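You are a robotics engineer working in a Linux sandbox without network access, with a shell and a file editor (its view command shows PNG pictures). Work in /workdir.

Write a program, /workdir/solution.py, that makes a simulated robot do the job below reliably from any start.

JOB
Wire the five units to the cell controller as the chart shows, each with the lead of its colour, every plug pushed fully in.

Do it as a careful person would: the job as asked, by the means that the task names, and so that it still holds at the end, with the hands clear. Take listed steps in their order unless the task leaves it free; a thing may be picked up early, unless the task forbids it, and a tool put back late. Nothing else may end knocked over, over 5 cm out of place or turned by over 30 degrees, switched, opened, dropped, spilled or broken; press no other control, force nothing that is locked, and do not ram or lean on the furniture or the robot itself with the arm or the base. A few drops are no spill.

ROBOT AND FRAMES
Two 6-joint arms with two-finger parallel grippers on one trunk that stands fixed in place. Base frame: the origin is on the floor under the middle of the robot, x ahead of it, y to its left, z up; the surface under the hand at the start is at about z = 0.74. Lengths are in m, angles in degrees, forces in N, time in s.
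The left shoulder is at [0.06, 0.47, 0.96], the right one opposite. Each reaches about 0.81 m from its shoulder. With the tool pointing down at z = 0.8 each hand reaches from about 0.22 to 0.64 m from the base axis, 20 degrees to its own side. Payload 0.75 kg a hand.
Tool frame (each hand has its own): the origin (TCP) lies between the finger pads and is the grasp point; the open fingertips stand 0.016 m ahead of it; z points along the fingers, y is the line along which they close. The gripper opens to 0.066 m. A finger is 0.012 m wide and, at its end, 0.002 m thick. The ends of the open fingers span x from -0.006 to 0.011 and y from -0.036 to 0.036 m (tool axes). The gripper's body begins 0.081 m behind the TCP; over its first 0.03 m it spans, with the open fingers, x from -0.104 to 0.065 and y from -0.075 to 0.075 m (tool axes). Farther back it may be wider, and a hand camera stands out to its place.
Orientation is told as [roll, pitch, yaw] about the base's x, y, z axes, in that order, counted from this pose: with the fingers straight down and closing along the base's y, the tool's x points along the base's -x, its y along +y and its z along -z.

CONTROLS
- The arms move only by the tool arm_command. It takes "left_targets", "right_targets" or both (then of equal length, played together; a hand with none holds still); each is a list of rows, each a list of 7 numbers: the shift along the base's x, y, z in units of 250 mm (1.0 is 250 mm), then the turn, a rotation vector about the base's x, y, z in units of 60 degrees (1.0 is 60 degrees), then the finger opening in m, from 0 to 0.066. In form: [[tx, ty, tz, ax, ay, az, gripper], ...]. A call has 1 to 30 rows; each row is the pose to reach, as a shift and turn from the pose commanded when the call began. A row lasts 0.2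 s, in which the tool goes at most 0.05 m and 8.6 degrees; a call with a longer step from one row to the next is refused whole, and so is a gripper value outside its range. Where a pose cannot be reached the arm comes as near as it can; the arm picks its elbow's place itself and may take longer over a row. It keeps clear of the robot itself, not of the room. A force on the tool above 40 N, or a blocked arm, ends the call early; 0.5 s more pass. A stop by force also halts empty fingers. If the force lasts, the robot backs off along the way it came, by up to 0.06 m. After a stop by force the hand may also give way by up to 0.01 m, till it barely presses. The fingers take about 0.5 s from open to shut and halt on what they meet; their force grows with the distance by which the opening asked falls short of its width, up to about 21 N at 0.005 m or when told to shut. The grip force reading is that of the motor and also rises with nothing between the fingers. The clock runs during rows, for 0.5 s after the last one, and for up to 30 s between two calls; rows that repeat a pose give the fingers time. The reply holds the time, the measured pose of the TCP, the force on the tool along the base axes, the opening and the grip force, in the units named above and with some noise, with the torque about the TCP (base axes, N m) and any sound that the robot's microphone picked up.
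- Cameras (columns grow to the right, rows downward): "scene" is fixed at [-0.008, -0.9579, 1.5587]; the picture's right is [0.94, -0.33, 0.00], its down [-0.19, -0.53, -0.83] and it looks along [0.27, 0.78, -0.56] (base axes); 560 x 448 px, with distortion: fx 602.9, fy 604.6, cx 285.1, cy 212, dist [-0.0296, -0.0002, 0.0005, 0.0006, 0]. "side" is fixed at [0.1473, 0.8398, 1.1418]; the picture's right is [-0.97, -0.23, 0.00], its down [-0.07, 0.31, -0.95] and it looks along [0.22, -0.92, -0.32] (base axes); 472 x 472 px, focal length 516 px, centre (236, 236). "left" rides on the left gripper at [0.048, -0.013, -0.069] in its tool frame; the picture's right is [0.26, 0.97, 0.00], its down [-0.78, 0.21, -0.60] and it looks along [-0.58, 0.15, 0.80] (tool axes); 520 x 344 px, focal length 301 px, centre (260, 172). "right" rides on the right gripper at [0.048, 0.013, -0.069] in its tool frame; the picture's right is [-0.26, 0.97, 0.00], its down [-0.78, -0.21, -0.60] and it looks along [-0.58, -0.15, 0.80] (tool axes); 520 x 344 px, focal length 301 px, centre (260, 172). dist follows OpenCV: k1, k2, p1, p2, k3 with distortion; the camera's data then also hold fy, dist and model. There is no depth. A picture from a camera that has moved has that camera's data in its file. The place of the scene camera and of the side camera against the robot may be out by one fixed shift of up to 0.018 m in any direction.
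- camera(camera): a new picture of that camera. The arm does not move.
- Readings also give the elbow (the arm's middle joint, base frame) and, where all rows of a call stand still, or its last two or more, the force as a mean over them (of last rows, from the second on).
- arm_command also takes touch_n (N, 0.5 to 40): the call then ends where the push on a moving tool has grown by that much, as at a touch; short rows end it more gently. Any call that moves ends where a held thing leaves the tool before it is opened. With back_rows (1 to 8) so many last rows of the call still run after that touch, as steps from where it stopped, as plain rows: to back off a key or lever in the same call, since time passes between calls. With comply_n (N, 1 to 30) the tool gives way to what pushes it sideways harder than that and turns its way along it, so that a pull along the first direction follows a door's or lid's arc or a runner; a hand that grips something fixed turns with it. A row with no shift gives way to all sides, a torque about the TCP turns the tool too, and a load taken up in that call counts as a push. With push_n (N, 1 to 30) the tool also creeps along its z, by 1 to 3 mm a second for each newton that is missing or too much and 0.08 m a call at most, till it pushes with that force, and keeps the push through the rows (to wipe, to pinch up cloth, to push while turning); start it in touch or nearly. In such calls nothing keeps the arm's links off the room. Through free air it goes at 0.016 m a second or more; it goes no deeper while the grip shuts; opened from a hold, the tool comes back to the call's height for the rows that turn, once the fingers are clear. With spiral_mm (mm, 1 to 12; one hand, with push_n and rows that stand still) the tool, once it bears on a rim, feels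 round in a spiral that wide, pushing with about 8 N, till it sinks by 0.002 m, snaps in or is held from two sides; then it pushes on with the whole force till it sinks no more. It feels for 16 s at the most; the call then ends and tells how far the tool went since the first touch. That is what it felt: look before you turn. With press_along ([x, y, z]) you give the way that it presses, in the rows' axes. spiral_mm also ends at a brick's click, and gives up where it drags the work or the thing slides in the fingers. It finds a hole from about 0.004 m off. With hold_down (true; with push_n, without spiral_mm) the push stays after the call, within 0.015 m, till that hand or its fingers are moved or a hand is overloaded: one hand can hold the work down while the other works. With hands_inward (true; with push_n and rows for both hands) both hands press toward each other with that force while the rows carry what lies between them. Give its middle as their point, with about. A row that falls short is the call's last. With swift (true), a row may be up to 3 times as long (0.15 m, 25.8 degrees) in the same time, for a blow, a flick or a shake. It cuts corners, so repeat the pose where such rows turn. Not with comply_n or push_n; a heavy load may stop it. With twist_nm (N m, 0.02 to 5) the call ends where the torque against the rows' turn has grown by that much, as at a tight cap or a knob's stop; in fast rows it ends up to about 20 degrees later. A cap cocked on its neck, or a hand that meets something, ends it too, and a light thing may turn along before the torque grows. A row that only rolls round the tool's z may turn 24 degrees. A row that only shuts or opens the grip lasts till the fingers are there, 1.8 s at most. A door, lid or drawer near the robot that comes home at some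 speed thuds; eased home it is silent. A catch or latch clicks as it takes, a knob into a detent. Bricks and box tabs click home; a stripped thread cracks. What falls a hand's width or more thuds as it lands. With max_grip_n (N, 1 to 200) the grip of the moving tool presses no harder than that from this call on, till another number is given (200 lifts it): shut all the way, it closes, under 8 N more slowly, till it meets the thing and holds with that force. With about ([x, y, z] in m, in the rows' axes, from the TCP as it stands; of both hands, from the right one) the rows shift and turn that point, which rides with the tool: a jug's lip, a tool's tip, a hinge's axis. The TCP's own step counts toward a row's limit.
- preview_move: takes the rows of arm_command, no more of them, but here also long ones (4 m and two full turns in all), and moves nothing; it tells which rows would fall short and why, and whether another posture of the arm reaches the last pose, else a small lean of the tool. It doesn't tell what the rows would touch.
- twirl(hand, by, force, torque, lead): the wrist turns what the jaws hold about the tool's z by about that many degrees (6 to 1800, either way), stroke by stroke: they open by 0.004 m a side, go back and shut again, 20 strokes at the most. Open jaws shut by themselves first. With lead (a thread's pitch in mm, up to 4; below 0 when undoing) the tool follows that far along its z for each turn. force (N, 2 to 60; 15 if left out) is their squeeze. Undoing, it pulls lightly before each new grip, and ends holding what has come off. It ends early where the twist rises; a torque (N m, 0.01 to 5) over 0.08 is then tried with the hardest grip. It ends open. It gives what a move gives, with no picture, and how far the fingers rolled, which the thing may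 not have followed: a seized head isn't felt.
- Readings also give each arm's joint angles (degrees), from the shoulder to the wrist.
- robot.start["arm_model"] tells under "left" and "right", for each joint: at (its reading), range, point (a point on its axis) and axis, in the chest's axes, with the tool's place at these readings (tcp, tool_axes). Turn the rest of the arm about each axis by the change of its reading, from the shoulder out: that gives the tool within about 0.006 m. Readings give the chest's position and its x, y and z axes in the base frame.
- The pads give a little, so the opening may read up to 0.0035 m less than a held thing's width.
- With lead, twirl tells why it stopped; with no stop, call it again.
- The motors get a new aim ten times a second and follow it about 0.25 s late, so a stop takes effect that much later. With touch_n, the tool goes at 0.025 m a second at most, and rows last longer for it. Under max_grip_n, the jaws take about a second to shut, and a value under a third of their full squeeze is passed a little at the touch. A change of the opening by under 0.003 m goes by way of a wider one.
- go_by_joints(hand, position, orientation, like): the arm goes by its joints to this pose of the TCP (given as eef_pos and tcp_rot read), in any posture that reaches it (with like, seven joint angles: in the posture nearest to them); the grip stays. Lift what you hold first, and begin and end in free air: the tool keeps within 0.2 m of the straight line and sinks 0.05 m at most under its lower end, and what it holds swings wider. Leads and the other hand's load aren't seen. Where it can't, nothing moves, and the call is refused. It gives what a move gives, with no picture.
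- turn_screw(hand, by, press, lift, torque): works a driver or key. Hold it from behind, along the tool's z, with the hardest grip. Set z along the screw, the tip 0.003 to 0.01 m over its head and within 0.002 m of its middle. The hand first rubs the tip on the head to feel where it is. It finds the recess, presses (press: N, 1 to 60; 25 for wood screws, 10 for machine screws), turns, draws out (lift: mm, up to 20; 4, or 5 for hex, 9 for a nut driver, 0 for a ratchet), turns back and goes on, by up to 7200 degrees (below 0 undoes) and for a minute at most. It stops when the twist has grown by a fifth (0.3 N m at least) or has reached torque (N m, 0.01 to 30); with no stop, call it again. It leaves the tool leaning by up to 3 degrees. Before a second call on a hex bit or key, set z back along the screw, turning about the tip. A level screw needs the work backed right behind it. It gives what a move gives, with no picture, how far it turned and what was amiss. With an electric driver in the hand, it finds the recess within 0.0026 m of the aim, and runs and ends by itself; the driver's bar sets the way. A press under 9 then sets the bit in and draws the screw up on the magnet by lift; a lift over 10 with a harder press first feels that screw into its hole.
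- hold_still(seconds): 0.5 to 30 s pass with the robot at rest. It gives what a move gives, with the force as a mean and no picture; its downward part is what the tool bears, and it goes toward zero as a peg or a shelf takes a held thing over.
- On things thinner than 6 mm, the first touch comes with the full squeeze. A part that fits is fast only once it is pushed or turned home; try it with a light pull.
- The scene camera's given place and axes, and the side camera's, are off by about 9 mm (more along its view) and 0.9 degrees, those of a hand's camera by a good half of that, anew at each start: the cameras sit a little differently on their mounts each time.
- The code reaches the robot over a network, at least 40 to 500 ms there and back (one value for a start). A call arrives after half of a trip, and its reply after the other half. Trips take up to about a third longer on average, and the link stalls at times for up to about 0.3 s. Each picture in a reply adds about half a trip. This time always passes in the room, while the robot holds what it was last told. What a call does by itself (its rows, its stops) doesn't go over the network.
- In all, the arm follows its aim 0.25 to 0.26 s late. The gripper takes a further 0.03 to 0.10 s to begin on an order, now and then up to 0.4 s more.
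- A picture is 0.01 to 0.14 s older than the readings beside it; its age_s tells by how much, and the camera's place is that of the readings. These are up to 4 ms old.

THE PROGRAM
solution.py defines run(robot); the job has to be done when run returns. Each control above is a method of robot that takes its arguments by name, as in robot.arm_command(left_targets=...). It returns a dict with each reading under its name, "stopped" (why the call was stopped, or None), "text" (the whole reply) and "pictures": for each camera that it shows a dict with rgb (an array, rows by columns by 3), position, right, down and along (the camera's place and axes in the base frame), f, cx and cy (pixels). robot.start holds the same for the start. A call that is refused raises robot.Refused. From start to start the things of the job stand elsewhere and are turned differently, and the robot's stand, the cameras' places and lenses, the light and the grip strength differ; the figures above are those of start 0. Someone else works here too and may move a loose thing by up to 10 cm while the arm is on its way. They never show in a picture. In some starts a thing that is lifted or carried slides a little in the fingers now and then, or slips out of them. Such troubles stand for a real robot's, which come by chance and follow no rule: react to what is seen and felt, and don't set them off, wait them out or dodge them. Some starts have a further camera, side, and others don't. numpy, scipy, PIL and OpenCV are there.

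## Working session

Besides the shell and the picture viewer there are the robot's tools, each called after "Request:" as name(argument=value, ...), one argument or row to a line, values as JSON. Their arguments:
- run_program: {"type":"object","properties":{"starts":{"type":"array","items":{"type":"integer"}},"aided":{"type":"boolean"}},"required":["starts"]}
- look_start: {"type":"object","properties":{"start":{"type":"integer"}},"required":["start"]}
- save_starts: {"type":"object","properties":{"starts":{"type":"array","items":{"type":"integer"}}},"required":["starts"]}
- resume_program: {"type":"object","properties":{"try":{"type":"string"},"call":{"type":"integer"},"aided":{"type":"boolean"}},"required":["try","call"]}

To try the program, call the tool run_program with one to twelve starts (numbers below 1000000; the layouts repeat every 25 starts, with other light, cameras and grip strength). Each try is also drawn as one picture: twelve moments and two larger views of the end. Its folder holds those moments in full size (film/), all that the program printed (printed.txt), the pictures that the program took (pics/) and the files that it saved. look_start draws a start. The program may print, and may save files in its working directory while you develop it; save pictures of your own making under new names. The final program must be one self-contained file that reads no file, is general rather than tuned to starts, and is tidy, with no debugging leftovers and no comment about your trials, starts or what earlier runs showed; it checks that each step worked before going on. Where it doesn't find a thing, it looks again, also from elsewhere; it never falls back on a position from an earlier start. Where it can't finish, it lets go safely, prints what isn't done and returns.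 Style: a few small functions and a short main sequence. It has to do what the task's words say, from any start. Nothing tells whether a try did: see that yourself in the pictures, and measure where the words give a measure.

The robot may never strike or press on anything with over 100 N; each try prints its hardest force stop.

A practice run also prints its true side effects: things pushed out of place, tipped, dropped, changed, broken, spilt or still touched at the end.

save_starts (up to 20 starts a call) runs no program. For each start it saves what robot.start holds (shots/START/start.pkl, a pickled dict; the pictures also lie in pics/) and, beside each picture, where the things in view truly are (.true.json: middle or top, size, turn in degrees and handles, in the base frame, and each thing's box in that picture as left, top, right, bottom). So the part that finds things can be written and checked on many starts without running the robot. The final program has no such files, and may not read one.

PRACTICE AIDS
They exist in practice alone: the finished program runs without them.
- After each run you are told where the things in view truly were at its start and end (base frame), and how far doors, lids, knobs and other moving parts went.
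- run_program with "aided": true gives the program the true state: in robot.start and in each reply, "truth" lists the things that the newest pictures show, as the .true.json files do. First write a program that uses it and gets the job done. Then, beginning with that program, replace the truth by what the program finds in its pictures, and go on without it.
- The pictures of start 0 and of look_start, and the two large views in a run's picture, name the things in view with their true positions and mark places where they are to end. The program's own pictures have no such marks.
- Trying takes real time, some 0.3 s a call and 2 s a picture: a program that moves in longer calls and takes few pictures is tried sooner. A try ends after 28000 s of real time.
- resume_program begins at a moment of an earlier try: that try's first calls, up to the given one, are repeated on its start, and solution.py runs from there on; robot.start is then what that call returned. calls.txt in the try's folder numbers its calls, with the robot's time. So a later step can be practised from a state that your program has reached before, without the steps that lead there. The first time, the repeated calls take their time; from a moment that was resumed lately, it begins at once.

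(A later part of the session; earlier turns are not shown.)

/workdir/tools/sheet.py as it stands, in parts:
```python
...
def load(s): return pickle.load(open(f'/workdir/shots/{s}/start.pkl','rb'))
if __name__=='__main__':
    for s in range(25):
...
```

View /workdir/view/s0.png

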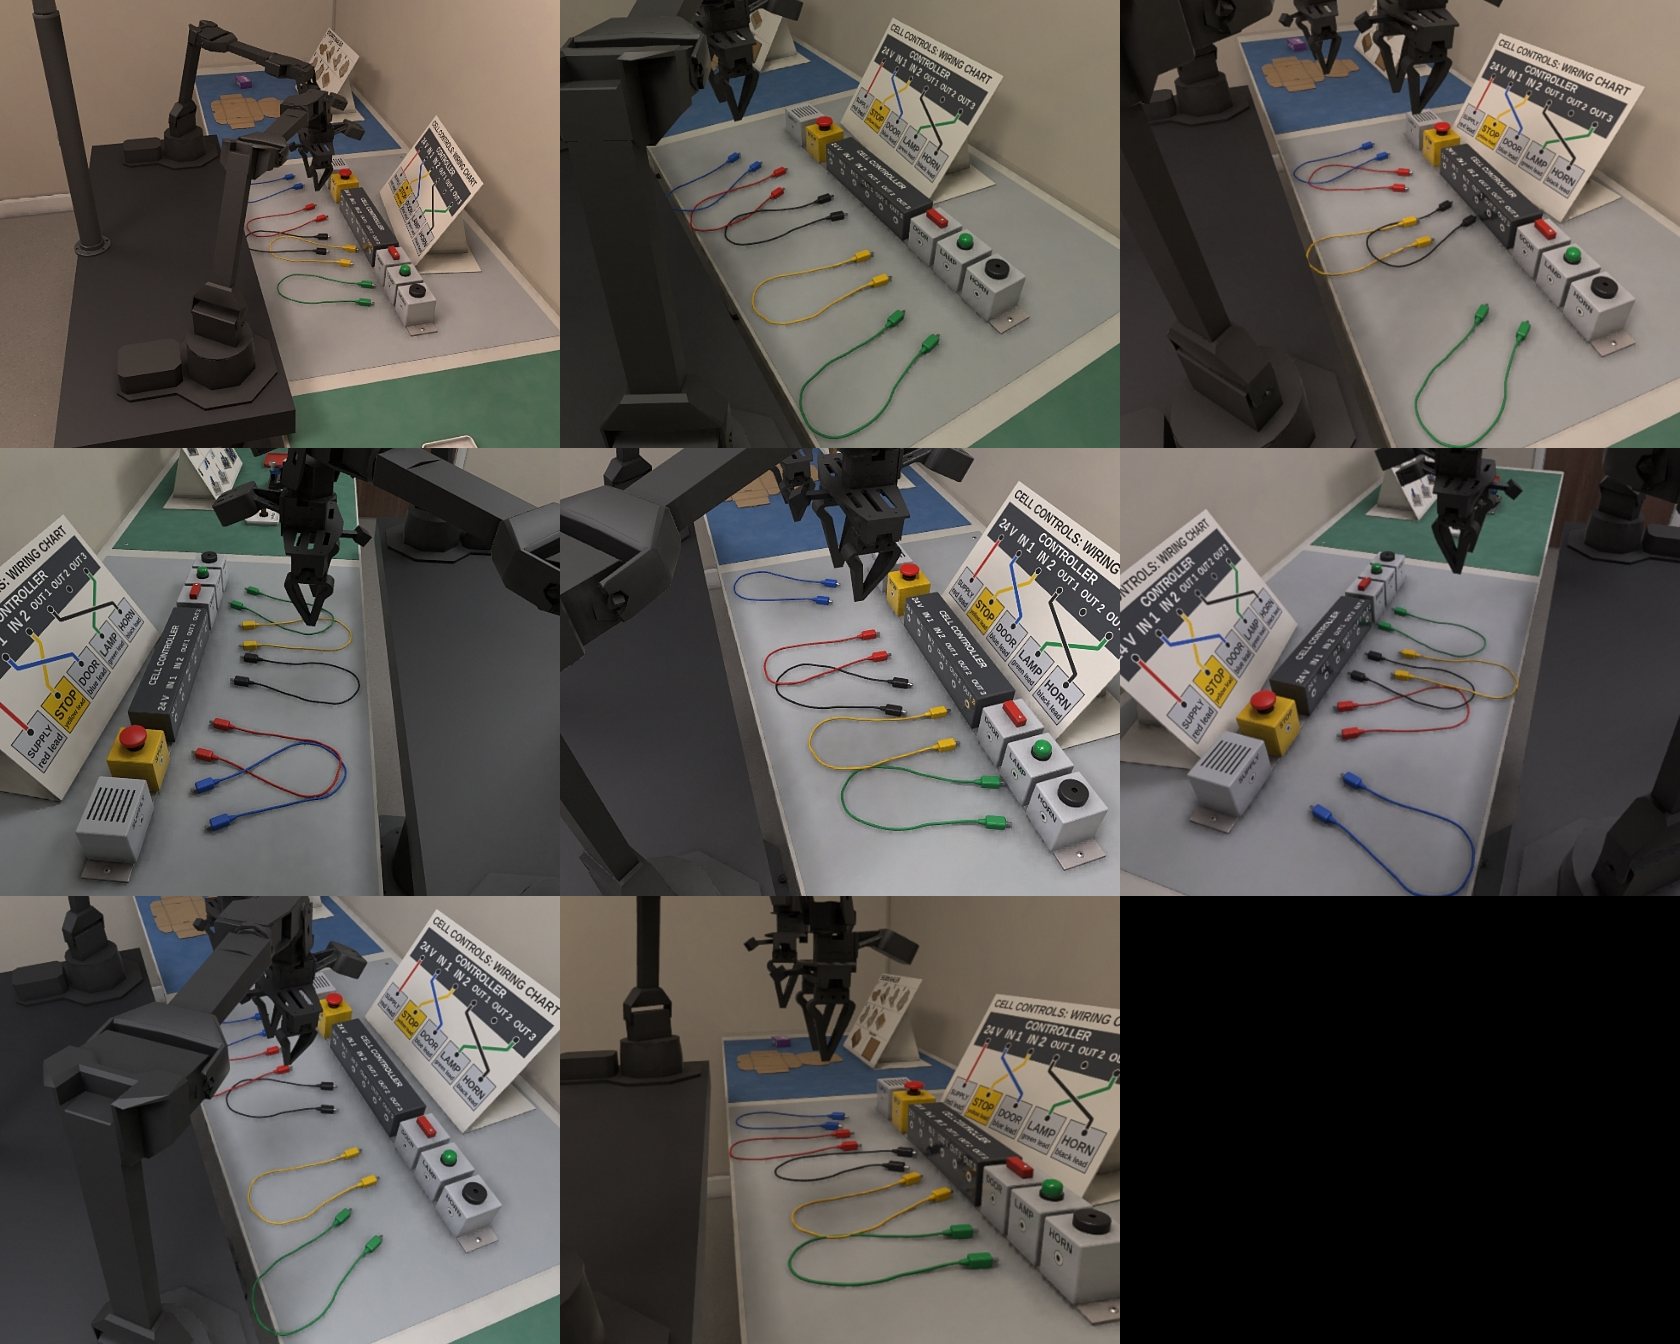

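View /workdir/view/s1.png

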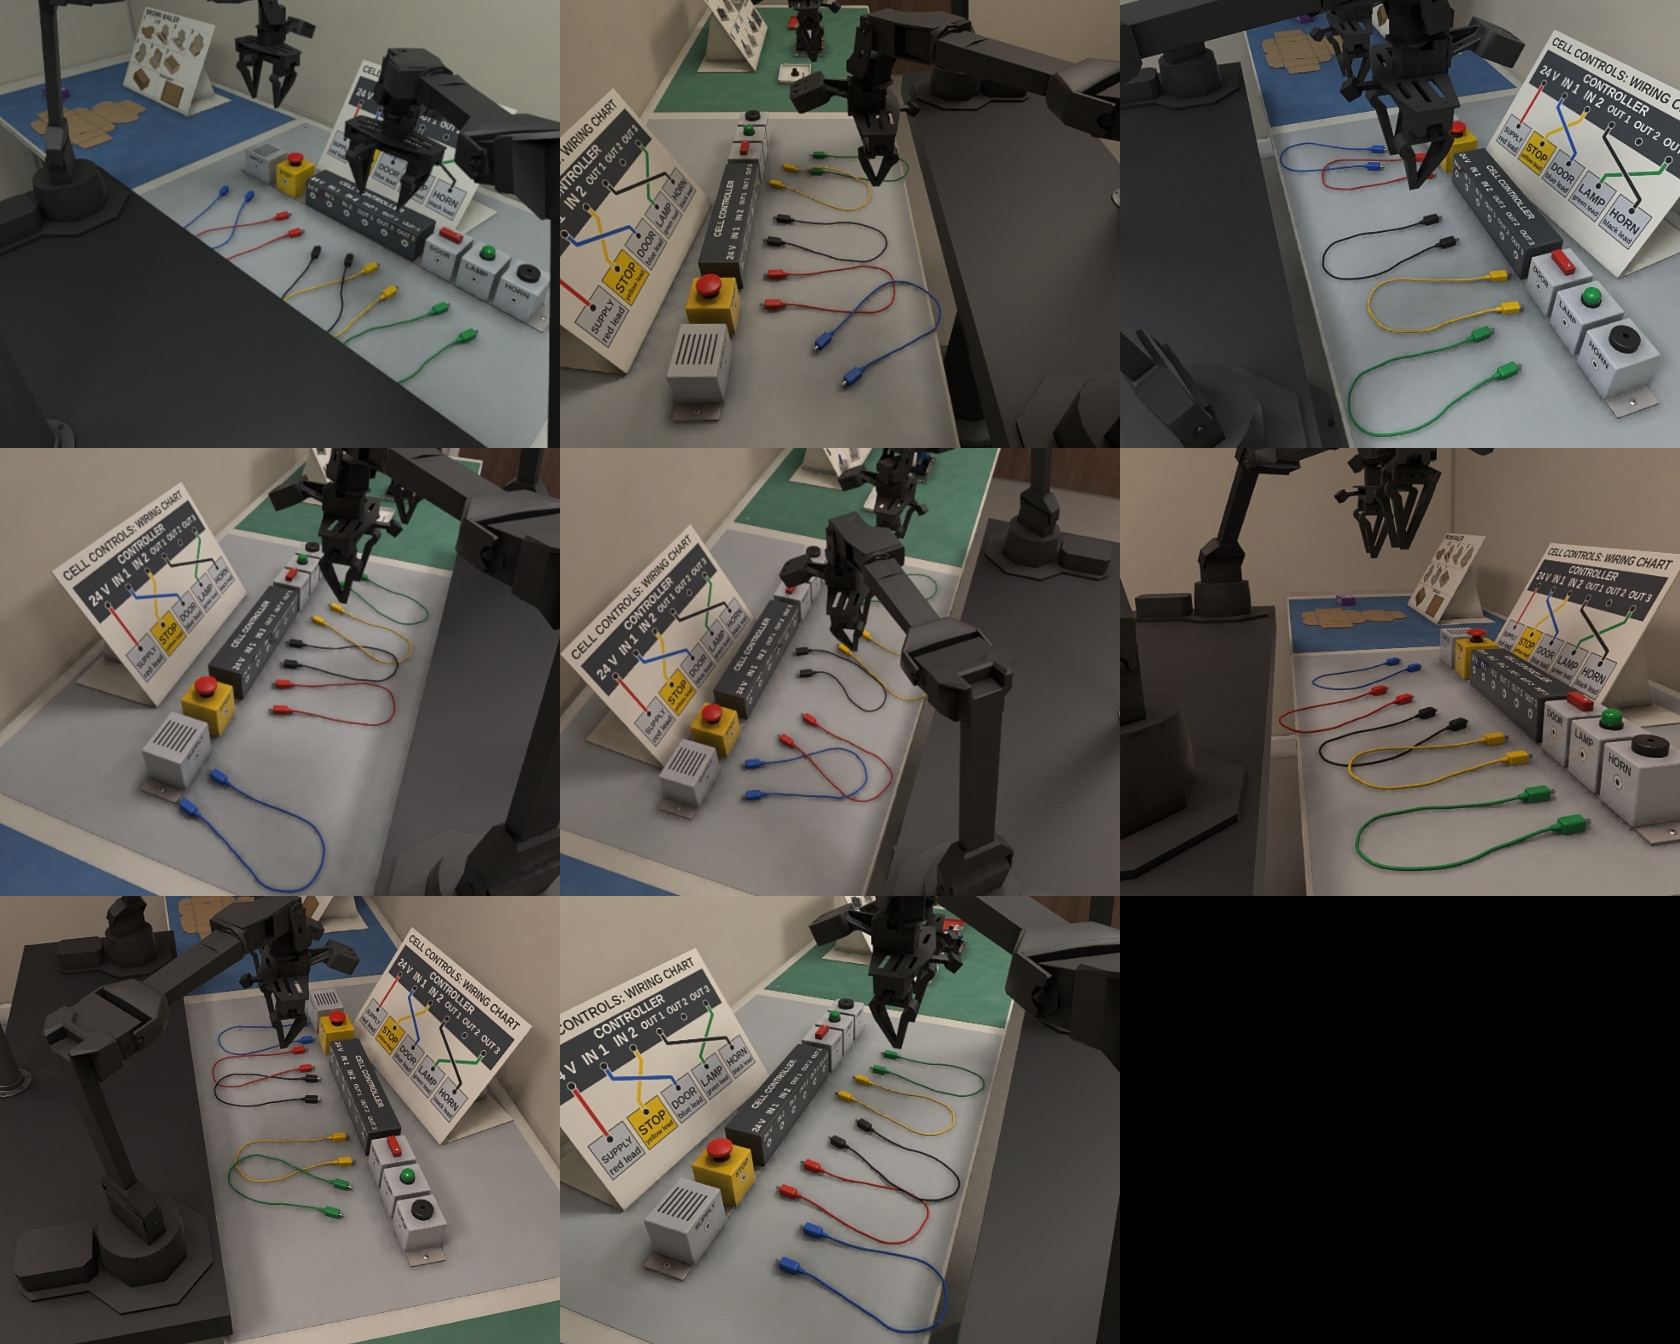

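View /workdir/view/s2.png

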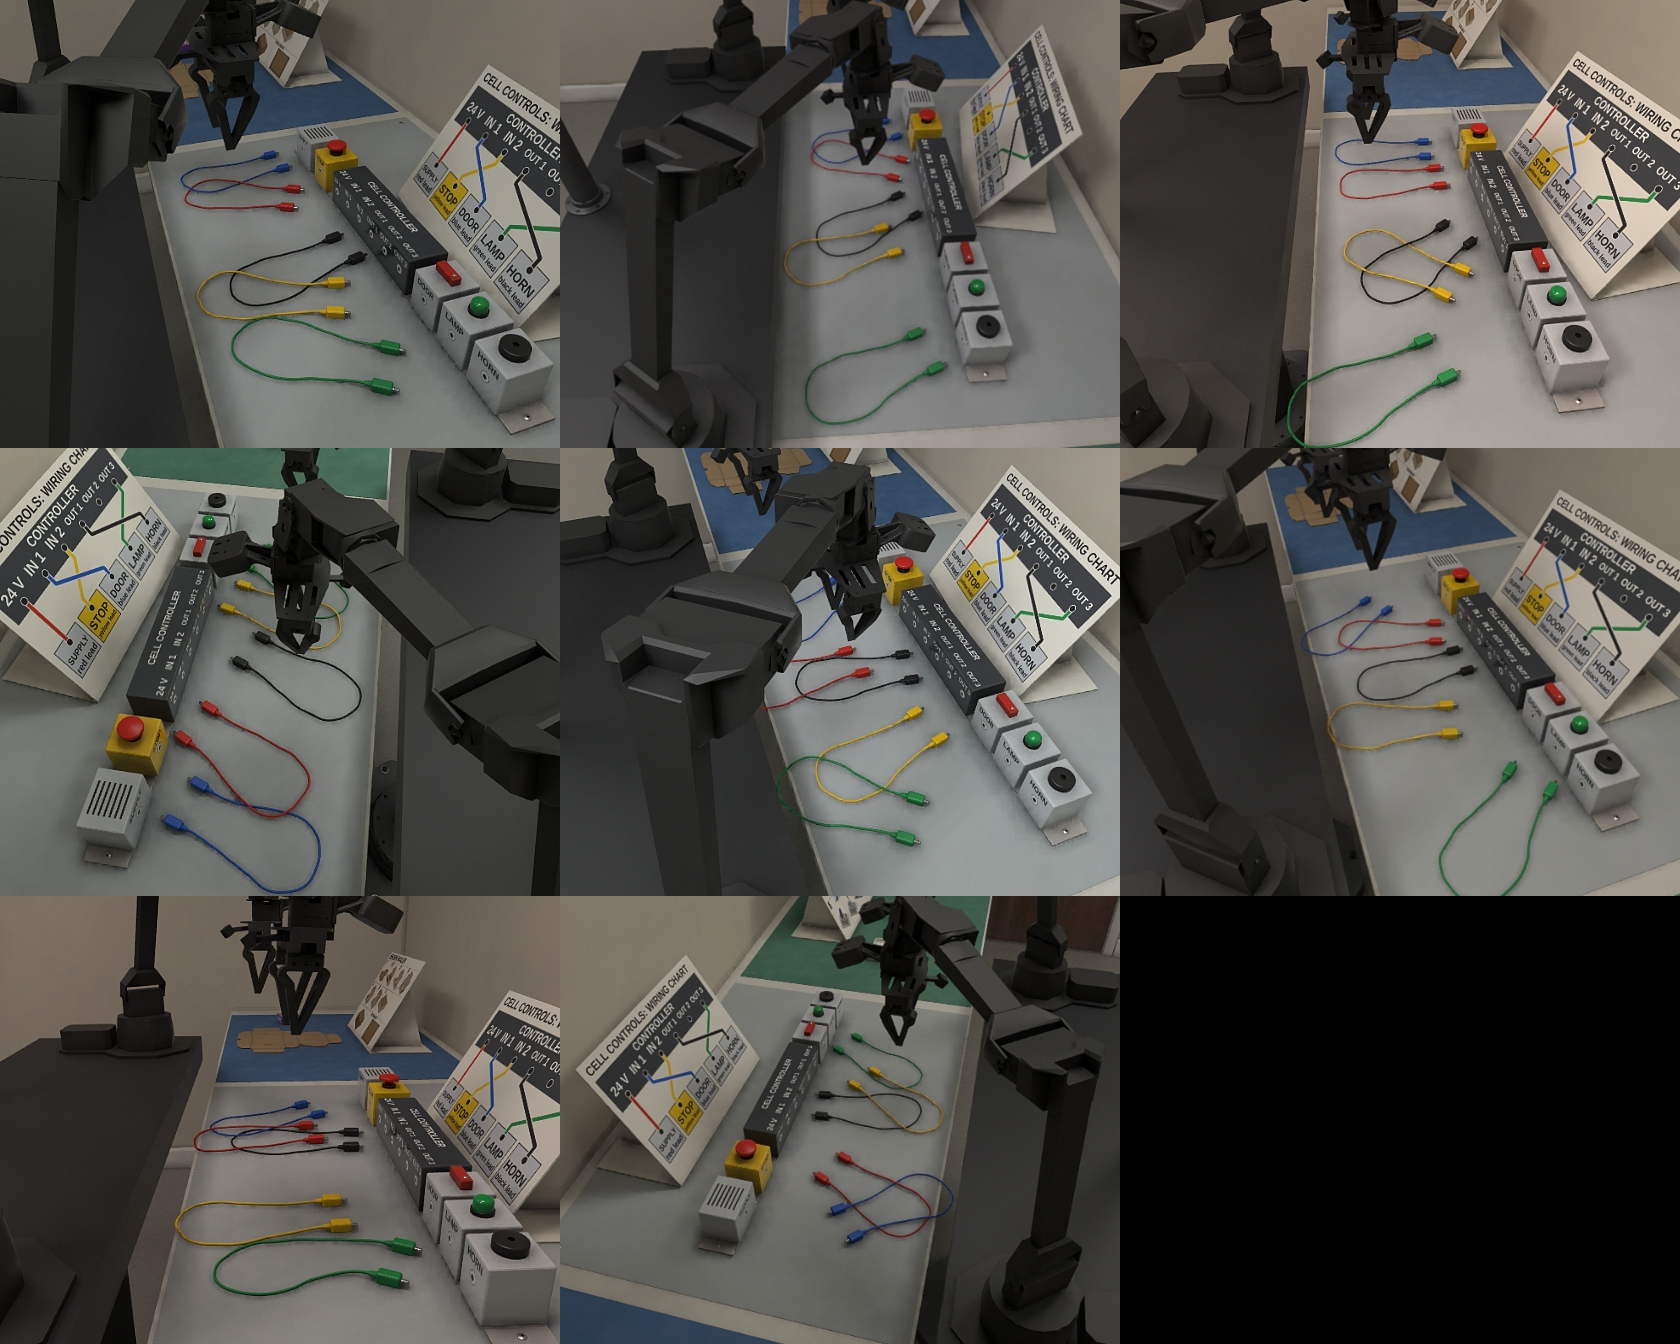

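```bash
cd /workdir; cat > tools/tr.py <<'E'
import json,glob
for s in range(25):
    T={}
    for f in glob.glob(f'shots/{s}/pics/*.true.json'):
        for t in json.load(open(f))['things']:
            T[(t['name'],tuple(t['centre']))]=t
    o=[]
    for (n,c),t in T.items():
        if 'plug' in n: o.append(f"{n[:3]}({c[0]*1000:.0f},{c[1]*1000:.0f},{t['yaw']+90:.0f}{'' if t['tilt']==90 and c[2]<0.749 else '!%s %s'%(t['tilt'],c[2])})")
        elif 'lead' not in n: o.append(f"{n}{c}{t['yaw']}")
    print(s,' '.join(o))
E
python3 tools/tr.py
cat > solution.py <<'E'
import numpy as np, pickle, time
from scipy.spatial.transform import Rotation as Rot
R0=np.diag([-1.,1,-1])
def rot(rpy): return Rot.from_euler('xyz',rpy,degrees=True)
def run(robot):
    log=[robot.start]
    cmd={h:(np.array(robot.start[h+'_eef_pos']),rot(robot.start[h+'_tcp_rot'])) for h in('left','right')}
    def go(h,p,rpy,g=0.066,step=0.04):
        p0,r0=cmd[h]; p=np.array(p); r=rot(rpy)
        rv=(r*r0.inv()).as_rotvec(degrees=True); d=p-p0
        n=int(max(np.linalg.norm(d)/step,np.linalg.norm(rv)/7))+1
        rows=[[*(d*k/n/0.25),*(rv*k/n/60),g] for k in range(1,n+1)]
        rows+=[rows[-1]]*2
        t=time.time()
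        rep=robot.arm_command(**{h+'_targets':[[float(x) for x in r_] for r_ in rows]})
        cmd[h]=(p,r)
        print(h,p,rpy,'->',rep[h+'_eef_pos'],rep[h+'_tcp_rot'],rep[h+'_force'],list(rep['pictures']),round(time.time()-t,2))
        if h not in rep['pictures']:
            rep=robot.camera(camera=h); print('cam',list(rep['pictures']),round(time.time()-t,2))
        log.append(dict(rep)); return rep
    r=go('right',[0.33,-0.35,1.0],[0,0,0]); print(r['text'])
    go('left',[0.35,0.0,0.95],[0,-20,0])
    go('left',[0.35,0.0,0.95],[0,10,0])
    for y in (0.28,0.15,0.0,-0.1):
        go('left',[0.40,y,0.86],[0,0,0])
    go('left',[0.45,0.0,0.80],[0,0,0])
    go('left',[0.45,0.0,0.80],[0,0,0],g=0.015)
    go('left',[0.45,0.0,0.80],[0,0,0],g=0.0)
    go('left',[0.45,0.1,0.80],[0,-20,0],g=0.03)
    go('left',[0.33,0.3,1.0],[0,0,0])
    for y in (-0.28,-0.15,0.0,0.1):
        go('right',[0.40,y,0.86],[0,0,0])
    go('right',[0.45,-0.2,0.80],[0,0,0])
    go('right',[0.45,-0.2,0.80],[0,0,0],g=0.015)
    go('right',[0.45,-0.2,0.80],[0,0,0],g=0.0)
    go('right',[0.33,-0.3,1.0],[0,0,0])
    pickle.dump(log,open('log.pkl','wb'))
E
```

```text
0 blu(468,364,-3) blu(464,294,-3) red(397,206,20) red(421,140,20) bla(446,60,7) bla(454,-9,2) yel(470,-67,-12) yel(454,-135,-13) gre(441,-220,11) gre(455,-289,11) wiring chart(0.722, -0.021, 0.873)-94.0
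1 blu(391,408,12) blu(406,339,12) red(412,207,19) red(428,139,16) bla(406,43,-14) bla(384,-23,-20) yel(467,-29,-26) yel(432,-89,-28) gre(458,-187,-23) gre(431,-252,-23) wiring chart(0.711, 0.029, 0.873)-99.0
2 blu(378,292,26) blu(407,227,24) red(446,175,11) red(406,101,21) bla(484,29,-1) bla(477,-38,-14) yel(456,-167,-6) yel(448,-236,-6) gre(422,-320,14) gre(439,-388,14)
3 blu(429,275,14) blu(446,208,12) red(468,116,-30) red(432,55,-29) bla(499,-47,19) bla(521,-113,19) yel(406,-70,1) yel(407,-140,1) gre(422,-340,37) gre(464,-397,37)
4 blu(443,272,27) blu(477,211,28!89 0.748) red(490,152,-12) red(474,83,-12) bla(455,-30,-7) bla(447,-100,-7) yel(455,-140,10) yel(467,-209,11!89 0.748) gre(505,-284,-24) gre(476,-348,-23)
5 blu(447,276,-30) blu(412,216,-30) red(467,70,-2) red(465,0,-3) bla(475,-81,-30) bla(438,-141,-31) yel(508,-169,-4) yel(491,-239,-4) gre(523,-325,-21) gre(496,-390,-23)
6 blu(436,403,-15) blu(418,335,-15) red(461,245,31) red(496,187,26) bla(507,102,-8) bla(500,32,-6) yel(427,73,5) yel(436,4,3) gre(519,-78,-11) gre(506,-146,-11)
7 blu(426,302,-3) blu(423,232,-3) red(412,162,2) red(412,92,1) bla(485,7,-24) bla(458,-57,-26) yel(456,-179,2) yel(458,-249,2) gre(382,-299,23) gre(409,-364,23)
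8 blu(447,351,-23) blu(420,286,-23) red(431,232,-2) red(429,162,-2) bla(517,108,-30) bla(482,47,-30) yel(489,-9,20) yel(513,-74,19) gre(496,-184,-6) gre(488,-254,-6)
9 blu(397,413,25) blu(426,349,24) red(423,231,-21) red(397,166,-22) bla(381,90,24) bla(409,25,26!89 0.748) yel(420,-21,-14) yel(390,-87,-8) gre(420,-176,-19) gre(397,-242,-19) wiring chart(0.717, 0.11, 0.873)-96.0
10 blu(355,307,39) blu(401,242,48) red(489,166,1) red(489,96,1) bla(500,8,-11) bla(486,-61,-11) yel(512,-182,-23) yel(485,-246,-23) gre(420,-232,-4) gre(415,-301,-4)
11 blu(436,199,-24) blu(407,135,-24) red(515,136,-11) red(502,67,-11) bla(461,-75,4) bla(466,-145,4) yel(515,-251,-11) yel(501,-319,-11) gre(436,-351,6) gre(444,-421,6)
12 blu(474,421,-15) blu(457,353,-15) red(418,176,18) red(440,110,18) bla(447,48,13) bla(461,-19,9) yel(441,-118,-17) yel(418,-183,-20) gre(427,-287,-26) gre(396,-350,-26)
13 blu(460,340,25) blu(491,276,26) red(448,203,-19) red(423,138,-21) bla(476,18,28) bla(509,-44,28) yel(419,-81,-25) yel(389,-144,-25) gre(437,-249,32) gre(474,-309,32) wiring chart(0.729, 0.125, 0.873)-93.0
14 blu(433,280,29) blu(467,219,29) red(367,74,30) red(401,13,30) bla(423,-66,29) bla(457,-127,29) yel(491,-195,5) yel(496,-265,5) gre(479,-365,5) gre(485,-435,5) wiring chart(0.728, 0.024, 0.873)-88.0
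15 blu(467,200,-2) blu(465,130,-2) red(437,93,2) red(438,23,-1) bla(442,-15,-13) bla(426,-83,-14) yel(456,-208,-4) yel(450,-277,-9) gre(427,-332,-31) gre(393,-393,-31) wiring chart(0.709, -0.045, 0.873)-78.0
16 blu(419,299,-5) blu(412,229,-5) red(481,169,-6) red(469,100,-10) bla(449,26,-18) bla(420,-37,-25) yel(487,-112,-11) yel(473,-180,-11) gre(451,-231,-4) gre(446,-301,-4)
17 blu(484,459,8) blu(493,389,5) red(487,296,-28) red(452,236,-29) bla(499,110,12) bla(513,41,12) yel(455,-6,-17) yel(427,-69,-25) gre(472,-160,-35) gre(431,-217,-36)
18 blu(439,338,20) blu(465,272,26) red(465,182,-24) red(436,118,-24) bla(436,57,27) bla(468,-6,29) yel(390,-38,15) yel(409,-105,15) gre(422,-288,21) gre(447,-354,21) wiring chart(0.711, 0.155, 0.873)-101.0
19 blu(469,295,-4) blu(464,225,-4) red(478,173,1) red(479,103,1) bla(460,-32,36) bla(503,-88,37) yel(474,-156,-37) yel(430,-210,-41) gre(383,-298,21) gre(408,-363,21)
20 blu(499,296,-17) blu(476,231,-22) red(522,157,-27) red(492,94,-26) bla(460,-9,-25) bla(430,-73,-25) yel(510,-134,-16) yel(491,-201,-15) gre(493,-257,-33) gre(455,-316,-33) wiring chart(0.76, -0.11, 0.873)-96.0
21 blu(443,288,29) blu(476,226,29) red(396,59,1) red(407,-8,-3) bla(502,13,-9) bla(490,-56,-8) yel(459,-133,14) yel(476,-201,14) gre(387,-291,-38) gre(344,-346,-38)
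22 blu(369,239,33) blu(407,180,33) red(498,93,-18) red(476,27,-18) bla(500,-17,2) bla(502,-87,2) yel(426,-166,-16) yel(407,-233,-16) gre(470,-340,37) gre(512,-396,37)
23 blu(415,292,29) blu(445,230,26) red(415,166,8!87 0.748) red(428,97,4) bla(497,129,-6) bla(486,60,-1) yel(427,-134,3) yel(431,-204,3) gre(502,-257,-27) gre(470,-319,-27) wiring chart(0.724, -0.041, 0.873)-93.0
24 blu(346,330,46) blu(392,277,38) red(443,211,-26) red(413,147,-23) bla(492,39,5) bla(504,-30,9) yel(447,-80,-30) yel(411,-140,-29) gre(517,-201,-29) gre(485,-264,-29)
```

Request:
run_program(
  starts=[0],
  aided=true,
)

```text
start 0: the program ran to its end; ended at 49 s after 40 calls; force stops 0; side effects: none; picture: runs/003_start0/film.png
truly, at the start (base frame, m): blue lead middle [0.335, 0.336, 0.743]; blue plug middle [0.468, 0.364, 0.747], turned -93.0 degrees; blue plug middle [0.464, 0.294, 0.747], turned -93.0 degrees; red lead middle [0.285, 0.129, 0.743]; red plug middle [0.397, 0.206, 0.747], turned -70.0 degrees; red plug middle [0.421, 0.14, 0.747], turned -70.0 degrees; black lead middle [0.319, 0.011, 0.743]; black plug middle [0.446, 0.06, 0.747], turned -83.0 degrees; black plug middle [0.454, -0.009, 0.747], turned -88.0 degrees; yellow lead middle [0.334, -0.071, 0.743]; yellow plug middle [0.47, -0.067, 0.747], turned -102.0 degrees; yellow plug middle [0.454, -0.135, 0.747], turned -103.0 degrees; green lead middle [0.319, -0.281, 0.743]; green plug middle [0.441, -0.22, 0.747], turned -79.0 degrees; green plug middle [0.455, -0.289, 0.747], turned -79.0 degrees; wiring chart middle [0.722, -0.021, 0.873], turned -94.0 degrees
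truly, at the end (base frame, m): blue lead middle [0.335, 0.336, 0.743]; blue plug middle [0.468, 0.364, 0.747], turned -93.0 degrees; blue plug middle [0.464, 0.294, 0.747], turned -93.0 degrees; red lead middle [0.285, 0.129, 0.743]; red plug middle [0.397, 0.206, 0.747], turned -70.0 degrees; red plug middle [0.421, 0.14, 0.747], turned -70.0 degrees; black lead middle [0.319, 0.011, 0.743]; black plug middle [0.446, 0.06, 0.747], turned -83.0 degrees; black plug middle [0.454, -0.009, 0.747], turned -88.0 degrees; yellow lead middle [0.334, -0.071, 0.743]; yellow plug middle [0.47, -0.067, 0.747], turned -102.0 degrees; yellow plug middle [0.454, -0.135, 0.747], turned -103.0 degrees; green lead middle [0.319, -0.281, 0.743]; green plug middle [0.441, -0.22, 0.747], turned -79.0 degrees; green plug middle [0.455, -0.289, 0.747], turned -79.0 degrees
right [ 0.33 -0.35  1.  ] [0, 0, 0] -> [0.3291, -0.3499, 1.0019] [0.2, 0.7, 0.0] [11.6, 6.0, 3.4] [] 2.25
cam ['right'] 3.75
taken
left [0.35 0.   0.95] [0, -20, 0] -> [0.3471, 0.0056, 0.9486] [0.5, -19.7, -0.3] [-7.5, 19.1, -3.1] [] 1.95
cam ['left'] 3.64
left [0.35 0.   0.95] [0, 10, 0] -> [0.3469, 0.0022, 0.9479] [0.2, 9.8, 0.0] [-17.9, 24.3, -7.2] [] 1.99
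cam ['left'] 3.31
left [0.4  0.28 0.86] [0, 0, 0] -> [0.3963, 0.2797, 0.8536] [0.2, 1.5, 0.3] [11.3, -7.5, -2.6] [] 2.56
cam ['left'] 4.35
left [0.4  0.15 0.86] [0, 0, 0] -> [0.3966, 0.1537, 0.8609] [-0.2, 0.0, 0.0] [-10.8, 12.4, -0.5] [] 1.79
cam ['left'] 2.96
left [0.4  0.   0.86] [0, 0, 0] -> [0.3962, 0.003, 0.8559] [0.1, 0.0, 0.0] [-16.6, 23.9, -2.1] [] 1.83
cam ['left'] 3.06
left [ 0.4  -0.1   0.86] [0, 0, 0] -> [0.3973, -0.0239, 0.8567] [-0.1, -0.2, 0.0] [-7.9, 10.6, 1.4] [] 1.18
cam ['left'] 2.77
left [0.45 0.   0.8 ] [0, 0, 0] -> [0.4407, 0.0804, 0.7801] [1.3, 1.1, 0.0] [13.9, -15.8, -4.2] [] 1.95
cam ['left'] 3.05
left [0.45 0.   0.8 ] [0, 0, 0] -> [0.4409, 0.0809, 0.7804] [1.2, 1.2, 0.0] [9.1, -9.6, -5.1] [] 1.52
cam ['left'] 2.63
left [0.45 0.   0.8 ] [0, 0, 0] -> [0.4408, 0.0807, 0.7806] [1.0, 1.2, 0.1] [15.4, -17.2, -4.5] [] 1.5
cam ['left'] 2.82
left [0.45 0.1  0.8 ] [0, -20, 0] -> [0.443, 0.1794, 0.7869] [0.6, -18.8, -0.7] [10.9, -11.8, -6.0] [] 1.71
cam ['left'] 2.77
left [0.33 0.3  1.  ] [0, 0, 0] -> [0.3253, 0.3738, 0.994] [-0.2, 1.4, 0.0] [-1.6, -0.5, -8.3] [] 2.44
cam ['left'] 3.91
right [ 0.4  -0.28  0.86] [0, 0, 0] -> [0.3938, -0.2847, 0.8653] [0.5, 0.1, 0.1] [-10.8, -6.6, 1.5] [] 1.97
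cam ['right'] 3.11
right [ 0.4  -0.15  0.86] [0, 0, 0] -> [0.3977, -0.1539, 0.8638] [0.6, -0.2, 0.0] [-11.4, -11.6, -0.5] [] 1.83
cam ['right'] 2.88
right [0.4  0.   0.86] [0, 0, 0] -> [0.4007, -0.0029, 0.8631] [0.4, -0.2, 0.1] [-17.3, -24.3, -2.3] [] 1.85
cam ['right'] 3.02
right [0.4  0.1  0.86] [0, 0, 0] -> [0.4006, 0.021, 0.8629] [0.3, -0.1, 0.1] [-8.0, -12.5, 0.7] [] 1.07
cam ['right'] 2.32
right [ 0.45 -0.2   0.8 ] [0, 0, 0] -> [0.4435, -0.2792, 0.7903] [-0.1, 1.5, 0.1] [13.8, 7.9, -6.0] [] 2.57
cam ['right'] 4.04
right [ 0.45 -0.2   0.8 ] [0, 0, 0] -> [0.4441, -0.2804, 0.7905] [-0.2, 1.3, 0.1] [8.4, 3.9, -5.8] [] 1.62
cam ['right'] 2.79
right [ 0.45 -0.2   0.8 ] [0, 0, 0] -> [0.4433, -0.2799, 0.7905] [0.0, 1.4, 0.2] [12.9, 6.5, -6.8] [] 1.27
cam ['right'] 2.38
right [ 0.33 -0.3   1.  ] [0, 0, 0] -> [0.3322, -0.3749, 1.0009] [0.6, 0.6, 0.2] [7.8, 3.6, -1.5] [] 2.3
cam ['right'] 3.73
```

```bash
cd /workdir; ls runs/003_start0 runs/003_start0/pics | head -80; cat runs/003_start0/calls.txt | cut -c1-250 | head -50; python3 -c "
import pickle
L=pickle.load(open('runs/003_start0/log.pkl','rb'))
for r in L[6:9]: print(r['text'], r['stopped']); print(r.keys())
print(L[8].get('truth'))
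"
```

```text
runs/003_start0:
calls.txt
film
film.png
log.pkl
pics
printed.txt
solution.py

runs/003_start0/pics:
000_left.json
000_left.png
000_right.json
000_right.png
000_scene.json
000_scene.png
000_side.json
000_side.png
002_right.json
002_right.png
005_left.json
005_left.png
007_left.json
007_left.png
010_left.json
010_left.png
012_left.json
012_left.png
014_left.json
014_left.png
017_left.json
017_left.png
019_left.json
019_left.png
021_left.json
021_left.png
024_left.json
024_left.png
026_left.json
026_left.png
029_left.json
029_left.png
031_right.json
031_right.png
033_right.json
033_right.png
036_right.json
036_right.png
038_right.json
038_right.png
041_right.json
041_right.png
043_right.json
043_right.png
045_right.json
045_right.png
048_right.json
048_right.png
1 2.5 s arm_command
2 2.7 s camera
3 5.3 s arm_command
4 5.5 s camera
5 7.8 s arm_command
6 8.1 s camera
7 11.0 s arm_command
8 11.2 s camera
9 13.3 s arm_command
10 13.6 s camera
11 15.7 s arm_command
12 15.9 s camera
13 17.1 s arm_command
14 17.4 s camera
15 19.6 s arm_command
16 19.8 s camera
17 21.7 s arm_command
18 22.0 s camera
19 23.7 s arm_command
20 23.9 s camera
21 25.8 s arm_command
22 26.1 s camera
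23 29.0 s arm_command
24 29.2 s camera
25 31.5 s arm_command
26 31.8 s camera
27 33.9 s arm_command
28 34.1 s camera
29 36.2 s arm_command
30 36.5 s camera
31 37.7 s arm_command
32 37.9 s camera
33 41.1 s arm_command
34 41.4 s camera
35 43.3 s arm_command
36 43.5 s camera
37 45.2 s arm_command
38 45.5 s camera
39 48.1 s arm_command
40 48.4 s camera
taken None
dict_keys(['stopped', 'text', 'taken', 'truth', 'pictures'])
taken None
dict_keys(['stopped', 'text', 'taken', 'truth', 'pictures'])
taken None
dict_keys(['stopped', 'text', 'taken', 'truth', 'pictures'])
[{'name': 'blue lead', 'centre': [0.335, 0.336, 0.743], 'corners': [[0.263, 0.3, 0.742], [0.443, 0.295, 0.747], [0.446, 0.365, 0.747], [0.263, 0.378, 0.742]], 'top_z': 0.747}, {'name': 'blue plug', 'centre': [0.468, 0.364, 0.747], 'size': [0.015, 0.015, 0.048], 'yaw': -93.0, 'tilt': 90, 'foot_top_z': [0.74, 0.755]}, {'name': 'blue plug', 'centre': [0.464, 0.294, 0.747], 'size': [0.015, 0.015, 0.048], 'yaw': -93.0, 'tilt': 90, 'foot_top_z': [0.74, 0.755]}, {'name': 'red lead', 'centre': [0.285, 0.129, 0.743], 'corners': [[0.204, 0.144, 0.742], [0.227, 0.065, 0.742], [0.4, 0.133, 0.747], [0.376, 0.199, 0.747]], 'top_z': 0.747}, {'name': 'red plug', 'centre': [0.397, 0.206, 0.747], 'size': [0.015, 0.015, 0.048], 'yaw': -70.0, 'tilt': 90, 'foot_top_z': [0.74, 0.755]}, {'name': 'red plug', 'centre': [0.421, 0.14, 0.747], 'size': [0.015, 0.015, 0.048], 'yaw': -70.0, 'tilt': 90, 'foot_top_z': [0.74, 0.755]}, {'name': 'black lead', 'centre': [0.319, 0.011, 0.743], 'corners': [[0.246, 0.04, 0.742], [0.247, -0.035, 0.742], [0.432, -0.009, 0.747], [0.424, 0.057, 0.747]], 'top_z': 0.747}, {'name': 'black plug', 'centre': [0.446, 0.06, 0.747], 'size': [0.015, 0.015, 0.048], 'yaw': -83.0, 'tilt': 90, 'foot_top_z': [0.74, 0.755]},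 {'name': 'black plug', 'centre': [0.454, -0.009, 0.747], 'size': [0.015, 0.015, 0.048], 'yaw': -88.0, 'tilt': 90, 'foot_top_z': [0.74, 0.755]}, {'name': 'yellow lead', 'centre': [0.334, -0.071, 0.743], 'corners': [[0.255, -0.09, 0.743], [0.433, -0.13, 0.747], [0.448, -0.063, 0.747], [0.282, -0.009, 0.744]], 'top_z': 0.747}, {'name': 'yellow plug', 'centre': [0.47, -0.067, 0.747], 'size': [0.015, 0.015, 0.048], 'yaw': -102.0, 'tilt': 90, 'foot_top_z': [0.74, 0.755]}, {'name': 'yellow plug', 'centre': [0.454, -0.135, 0.747], 'size': [0.015, 0.015, 0.048], 'yaw': -103.0, 'tilt': 90, 'foot_top_z': [0.74, 0.755]}, {'name': 'green lead', 'centre': [0.319, -0.281, 0.743], 'corners': [[0.243, -0.255, 0.742], [0.251, -0.33, 0.742], [0.434, -0.293, 0.747], [0.42, -0.225, 0.747]], 'top_z': 0.747}, {'name': 'green plug', 'centre': [0.441, -0.22, 0.747], 'size': [0.015, 0.015, 0.048], 'yaw': -79.0, 'tilt': 90, 'foot_top_z': [0.74, 0.755]}, {'name': 'green plug', 'centre': [0.455, -0.289, 0.747], 'size': [0.015, 0.015, 0.048], 'yaw': -79.0, 'tilt': 90, 'foot_top_z': [0.74, 0.755]}, {'name': 'wiring chart', 'centre': [0.722, -0.021, 0.873], 'size': [0.42, 0.193, 0.265], 'yaw': -94.0, 'tilt': 0, 'foot_top_z': [0.74, 1.005]}]
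```

View /workdir/runs/003_start0/film.png

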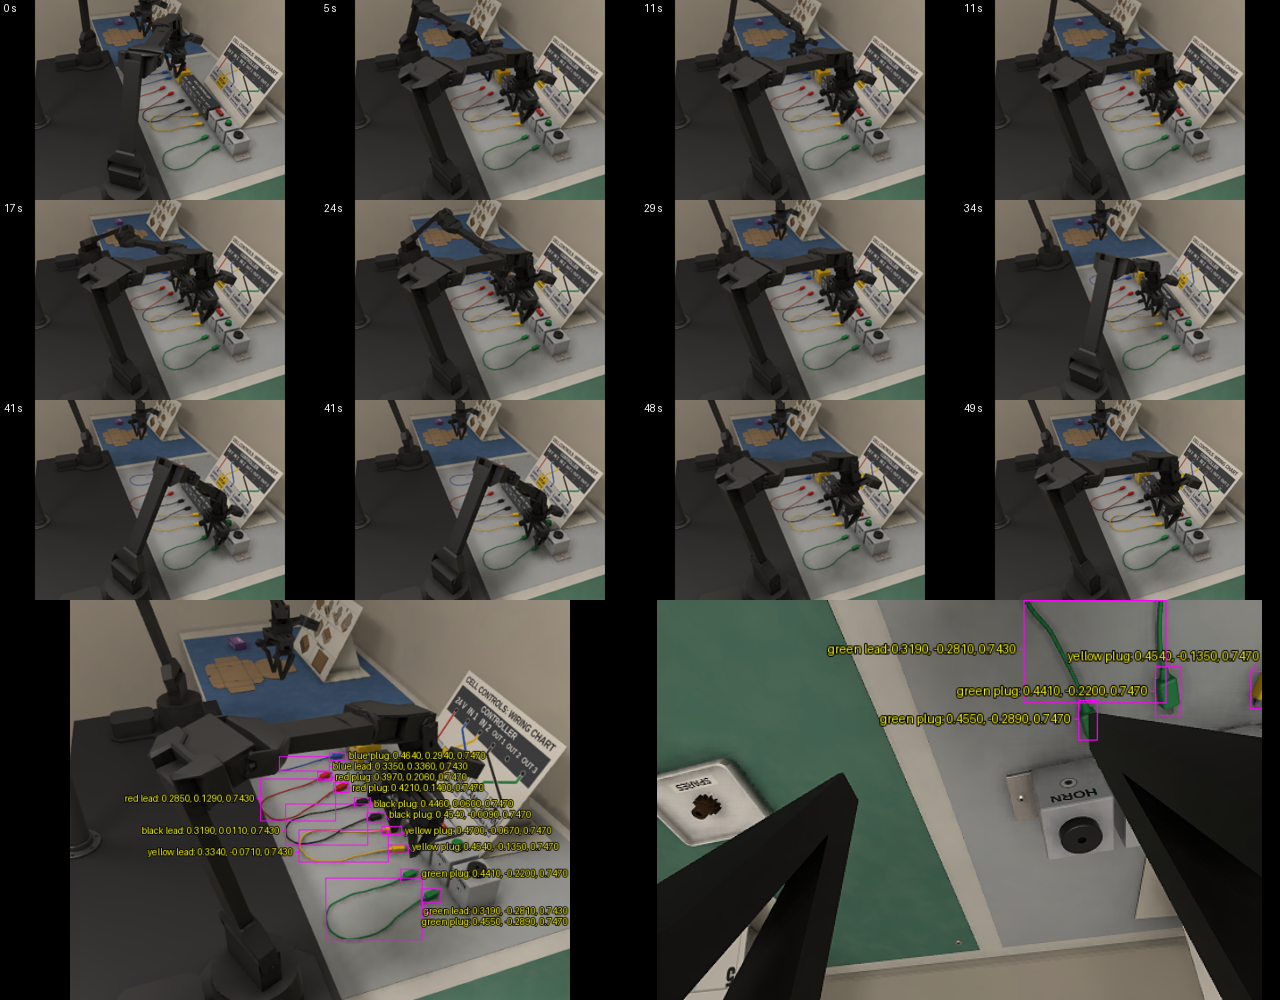

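```bash
cd /workdir; cat > tools/mont.py <<'E'
import sys,cv2,numpy as np,os
def mont(ims,out,cols=3,scale=1.0,labels=None):
    ims=[cv2.resize(i,None,fx=scale,fy=scale,interpolation=cv2.INTER_CUBIC) if scale!=1 else i.copy() for i in ims]
    h=max(i.shape[0] for i in ims); w=max(i.shape[1] for i in ims)
    rows=(len(ims)+cols-1)//cols
    o=np.zeros((rows*h,cols*w,3),np.uint8)
    for k,i in enumerate(ims):
        if labels: cv2.putText(i,str(labels[k]),(4,14),0,0.5,(0,255,255),1)
        o[k//cols*h:k//cols*h+i.shape[0],k%cols*w:k%cols*w+i.shape[1]]=i
    cv2.imwrite(out,o)
if __name__=='__main__':
    cols=int(sys.argv[1]); sc=float(sys.argv[2]); fs=sys.argv[3:]
    mont([cv2.imread(f) for f in fs],'/workdir/view/a.png',cols,sc,[os.path.basename(f) for f in fs])
E
cd runs/003_start0/pics; python3 /workdir/tools/mont.py 3 1.25 005_left.png 007_left.png 010_left.png 012_left.png 014_left.png 019_left.png 021_left.png 024_left.png 026_left.png 033_right.png 036_right.png 043_right.png
```

```text
(no output)
```

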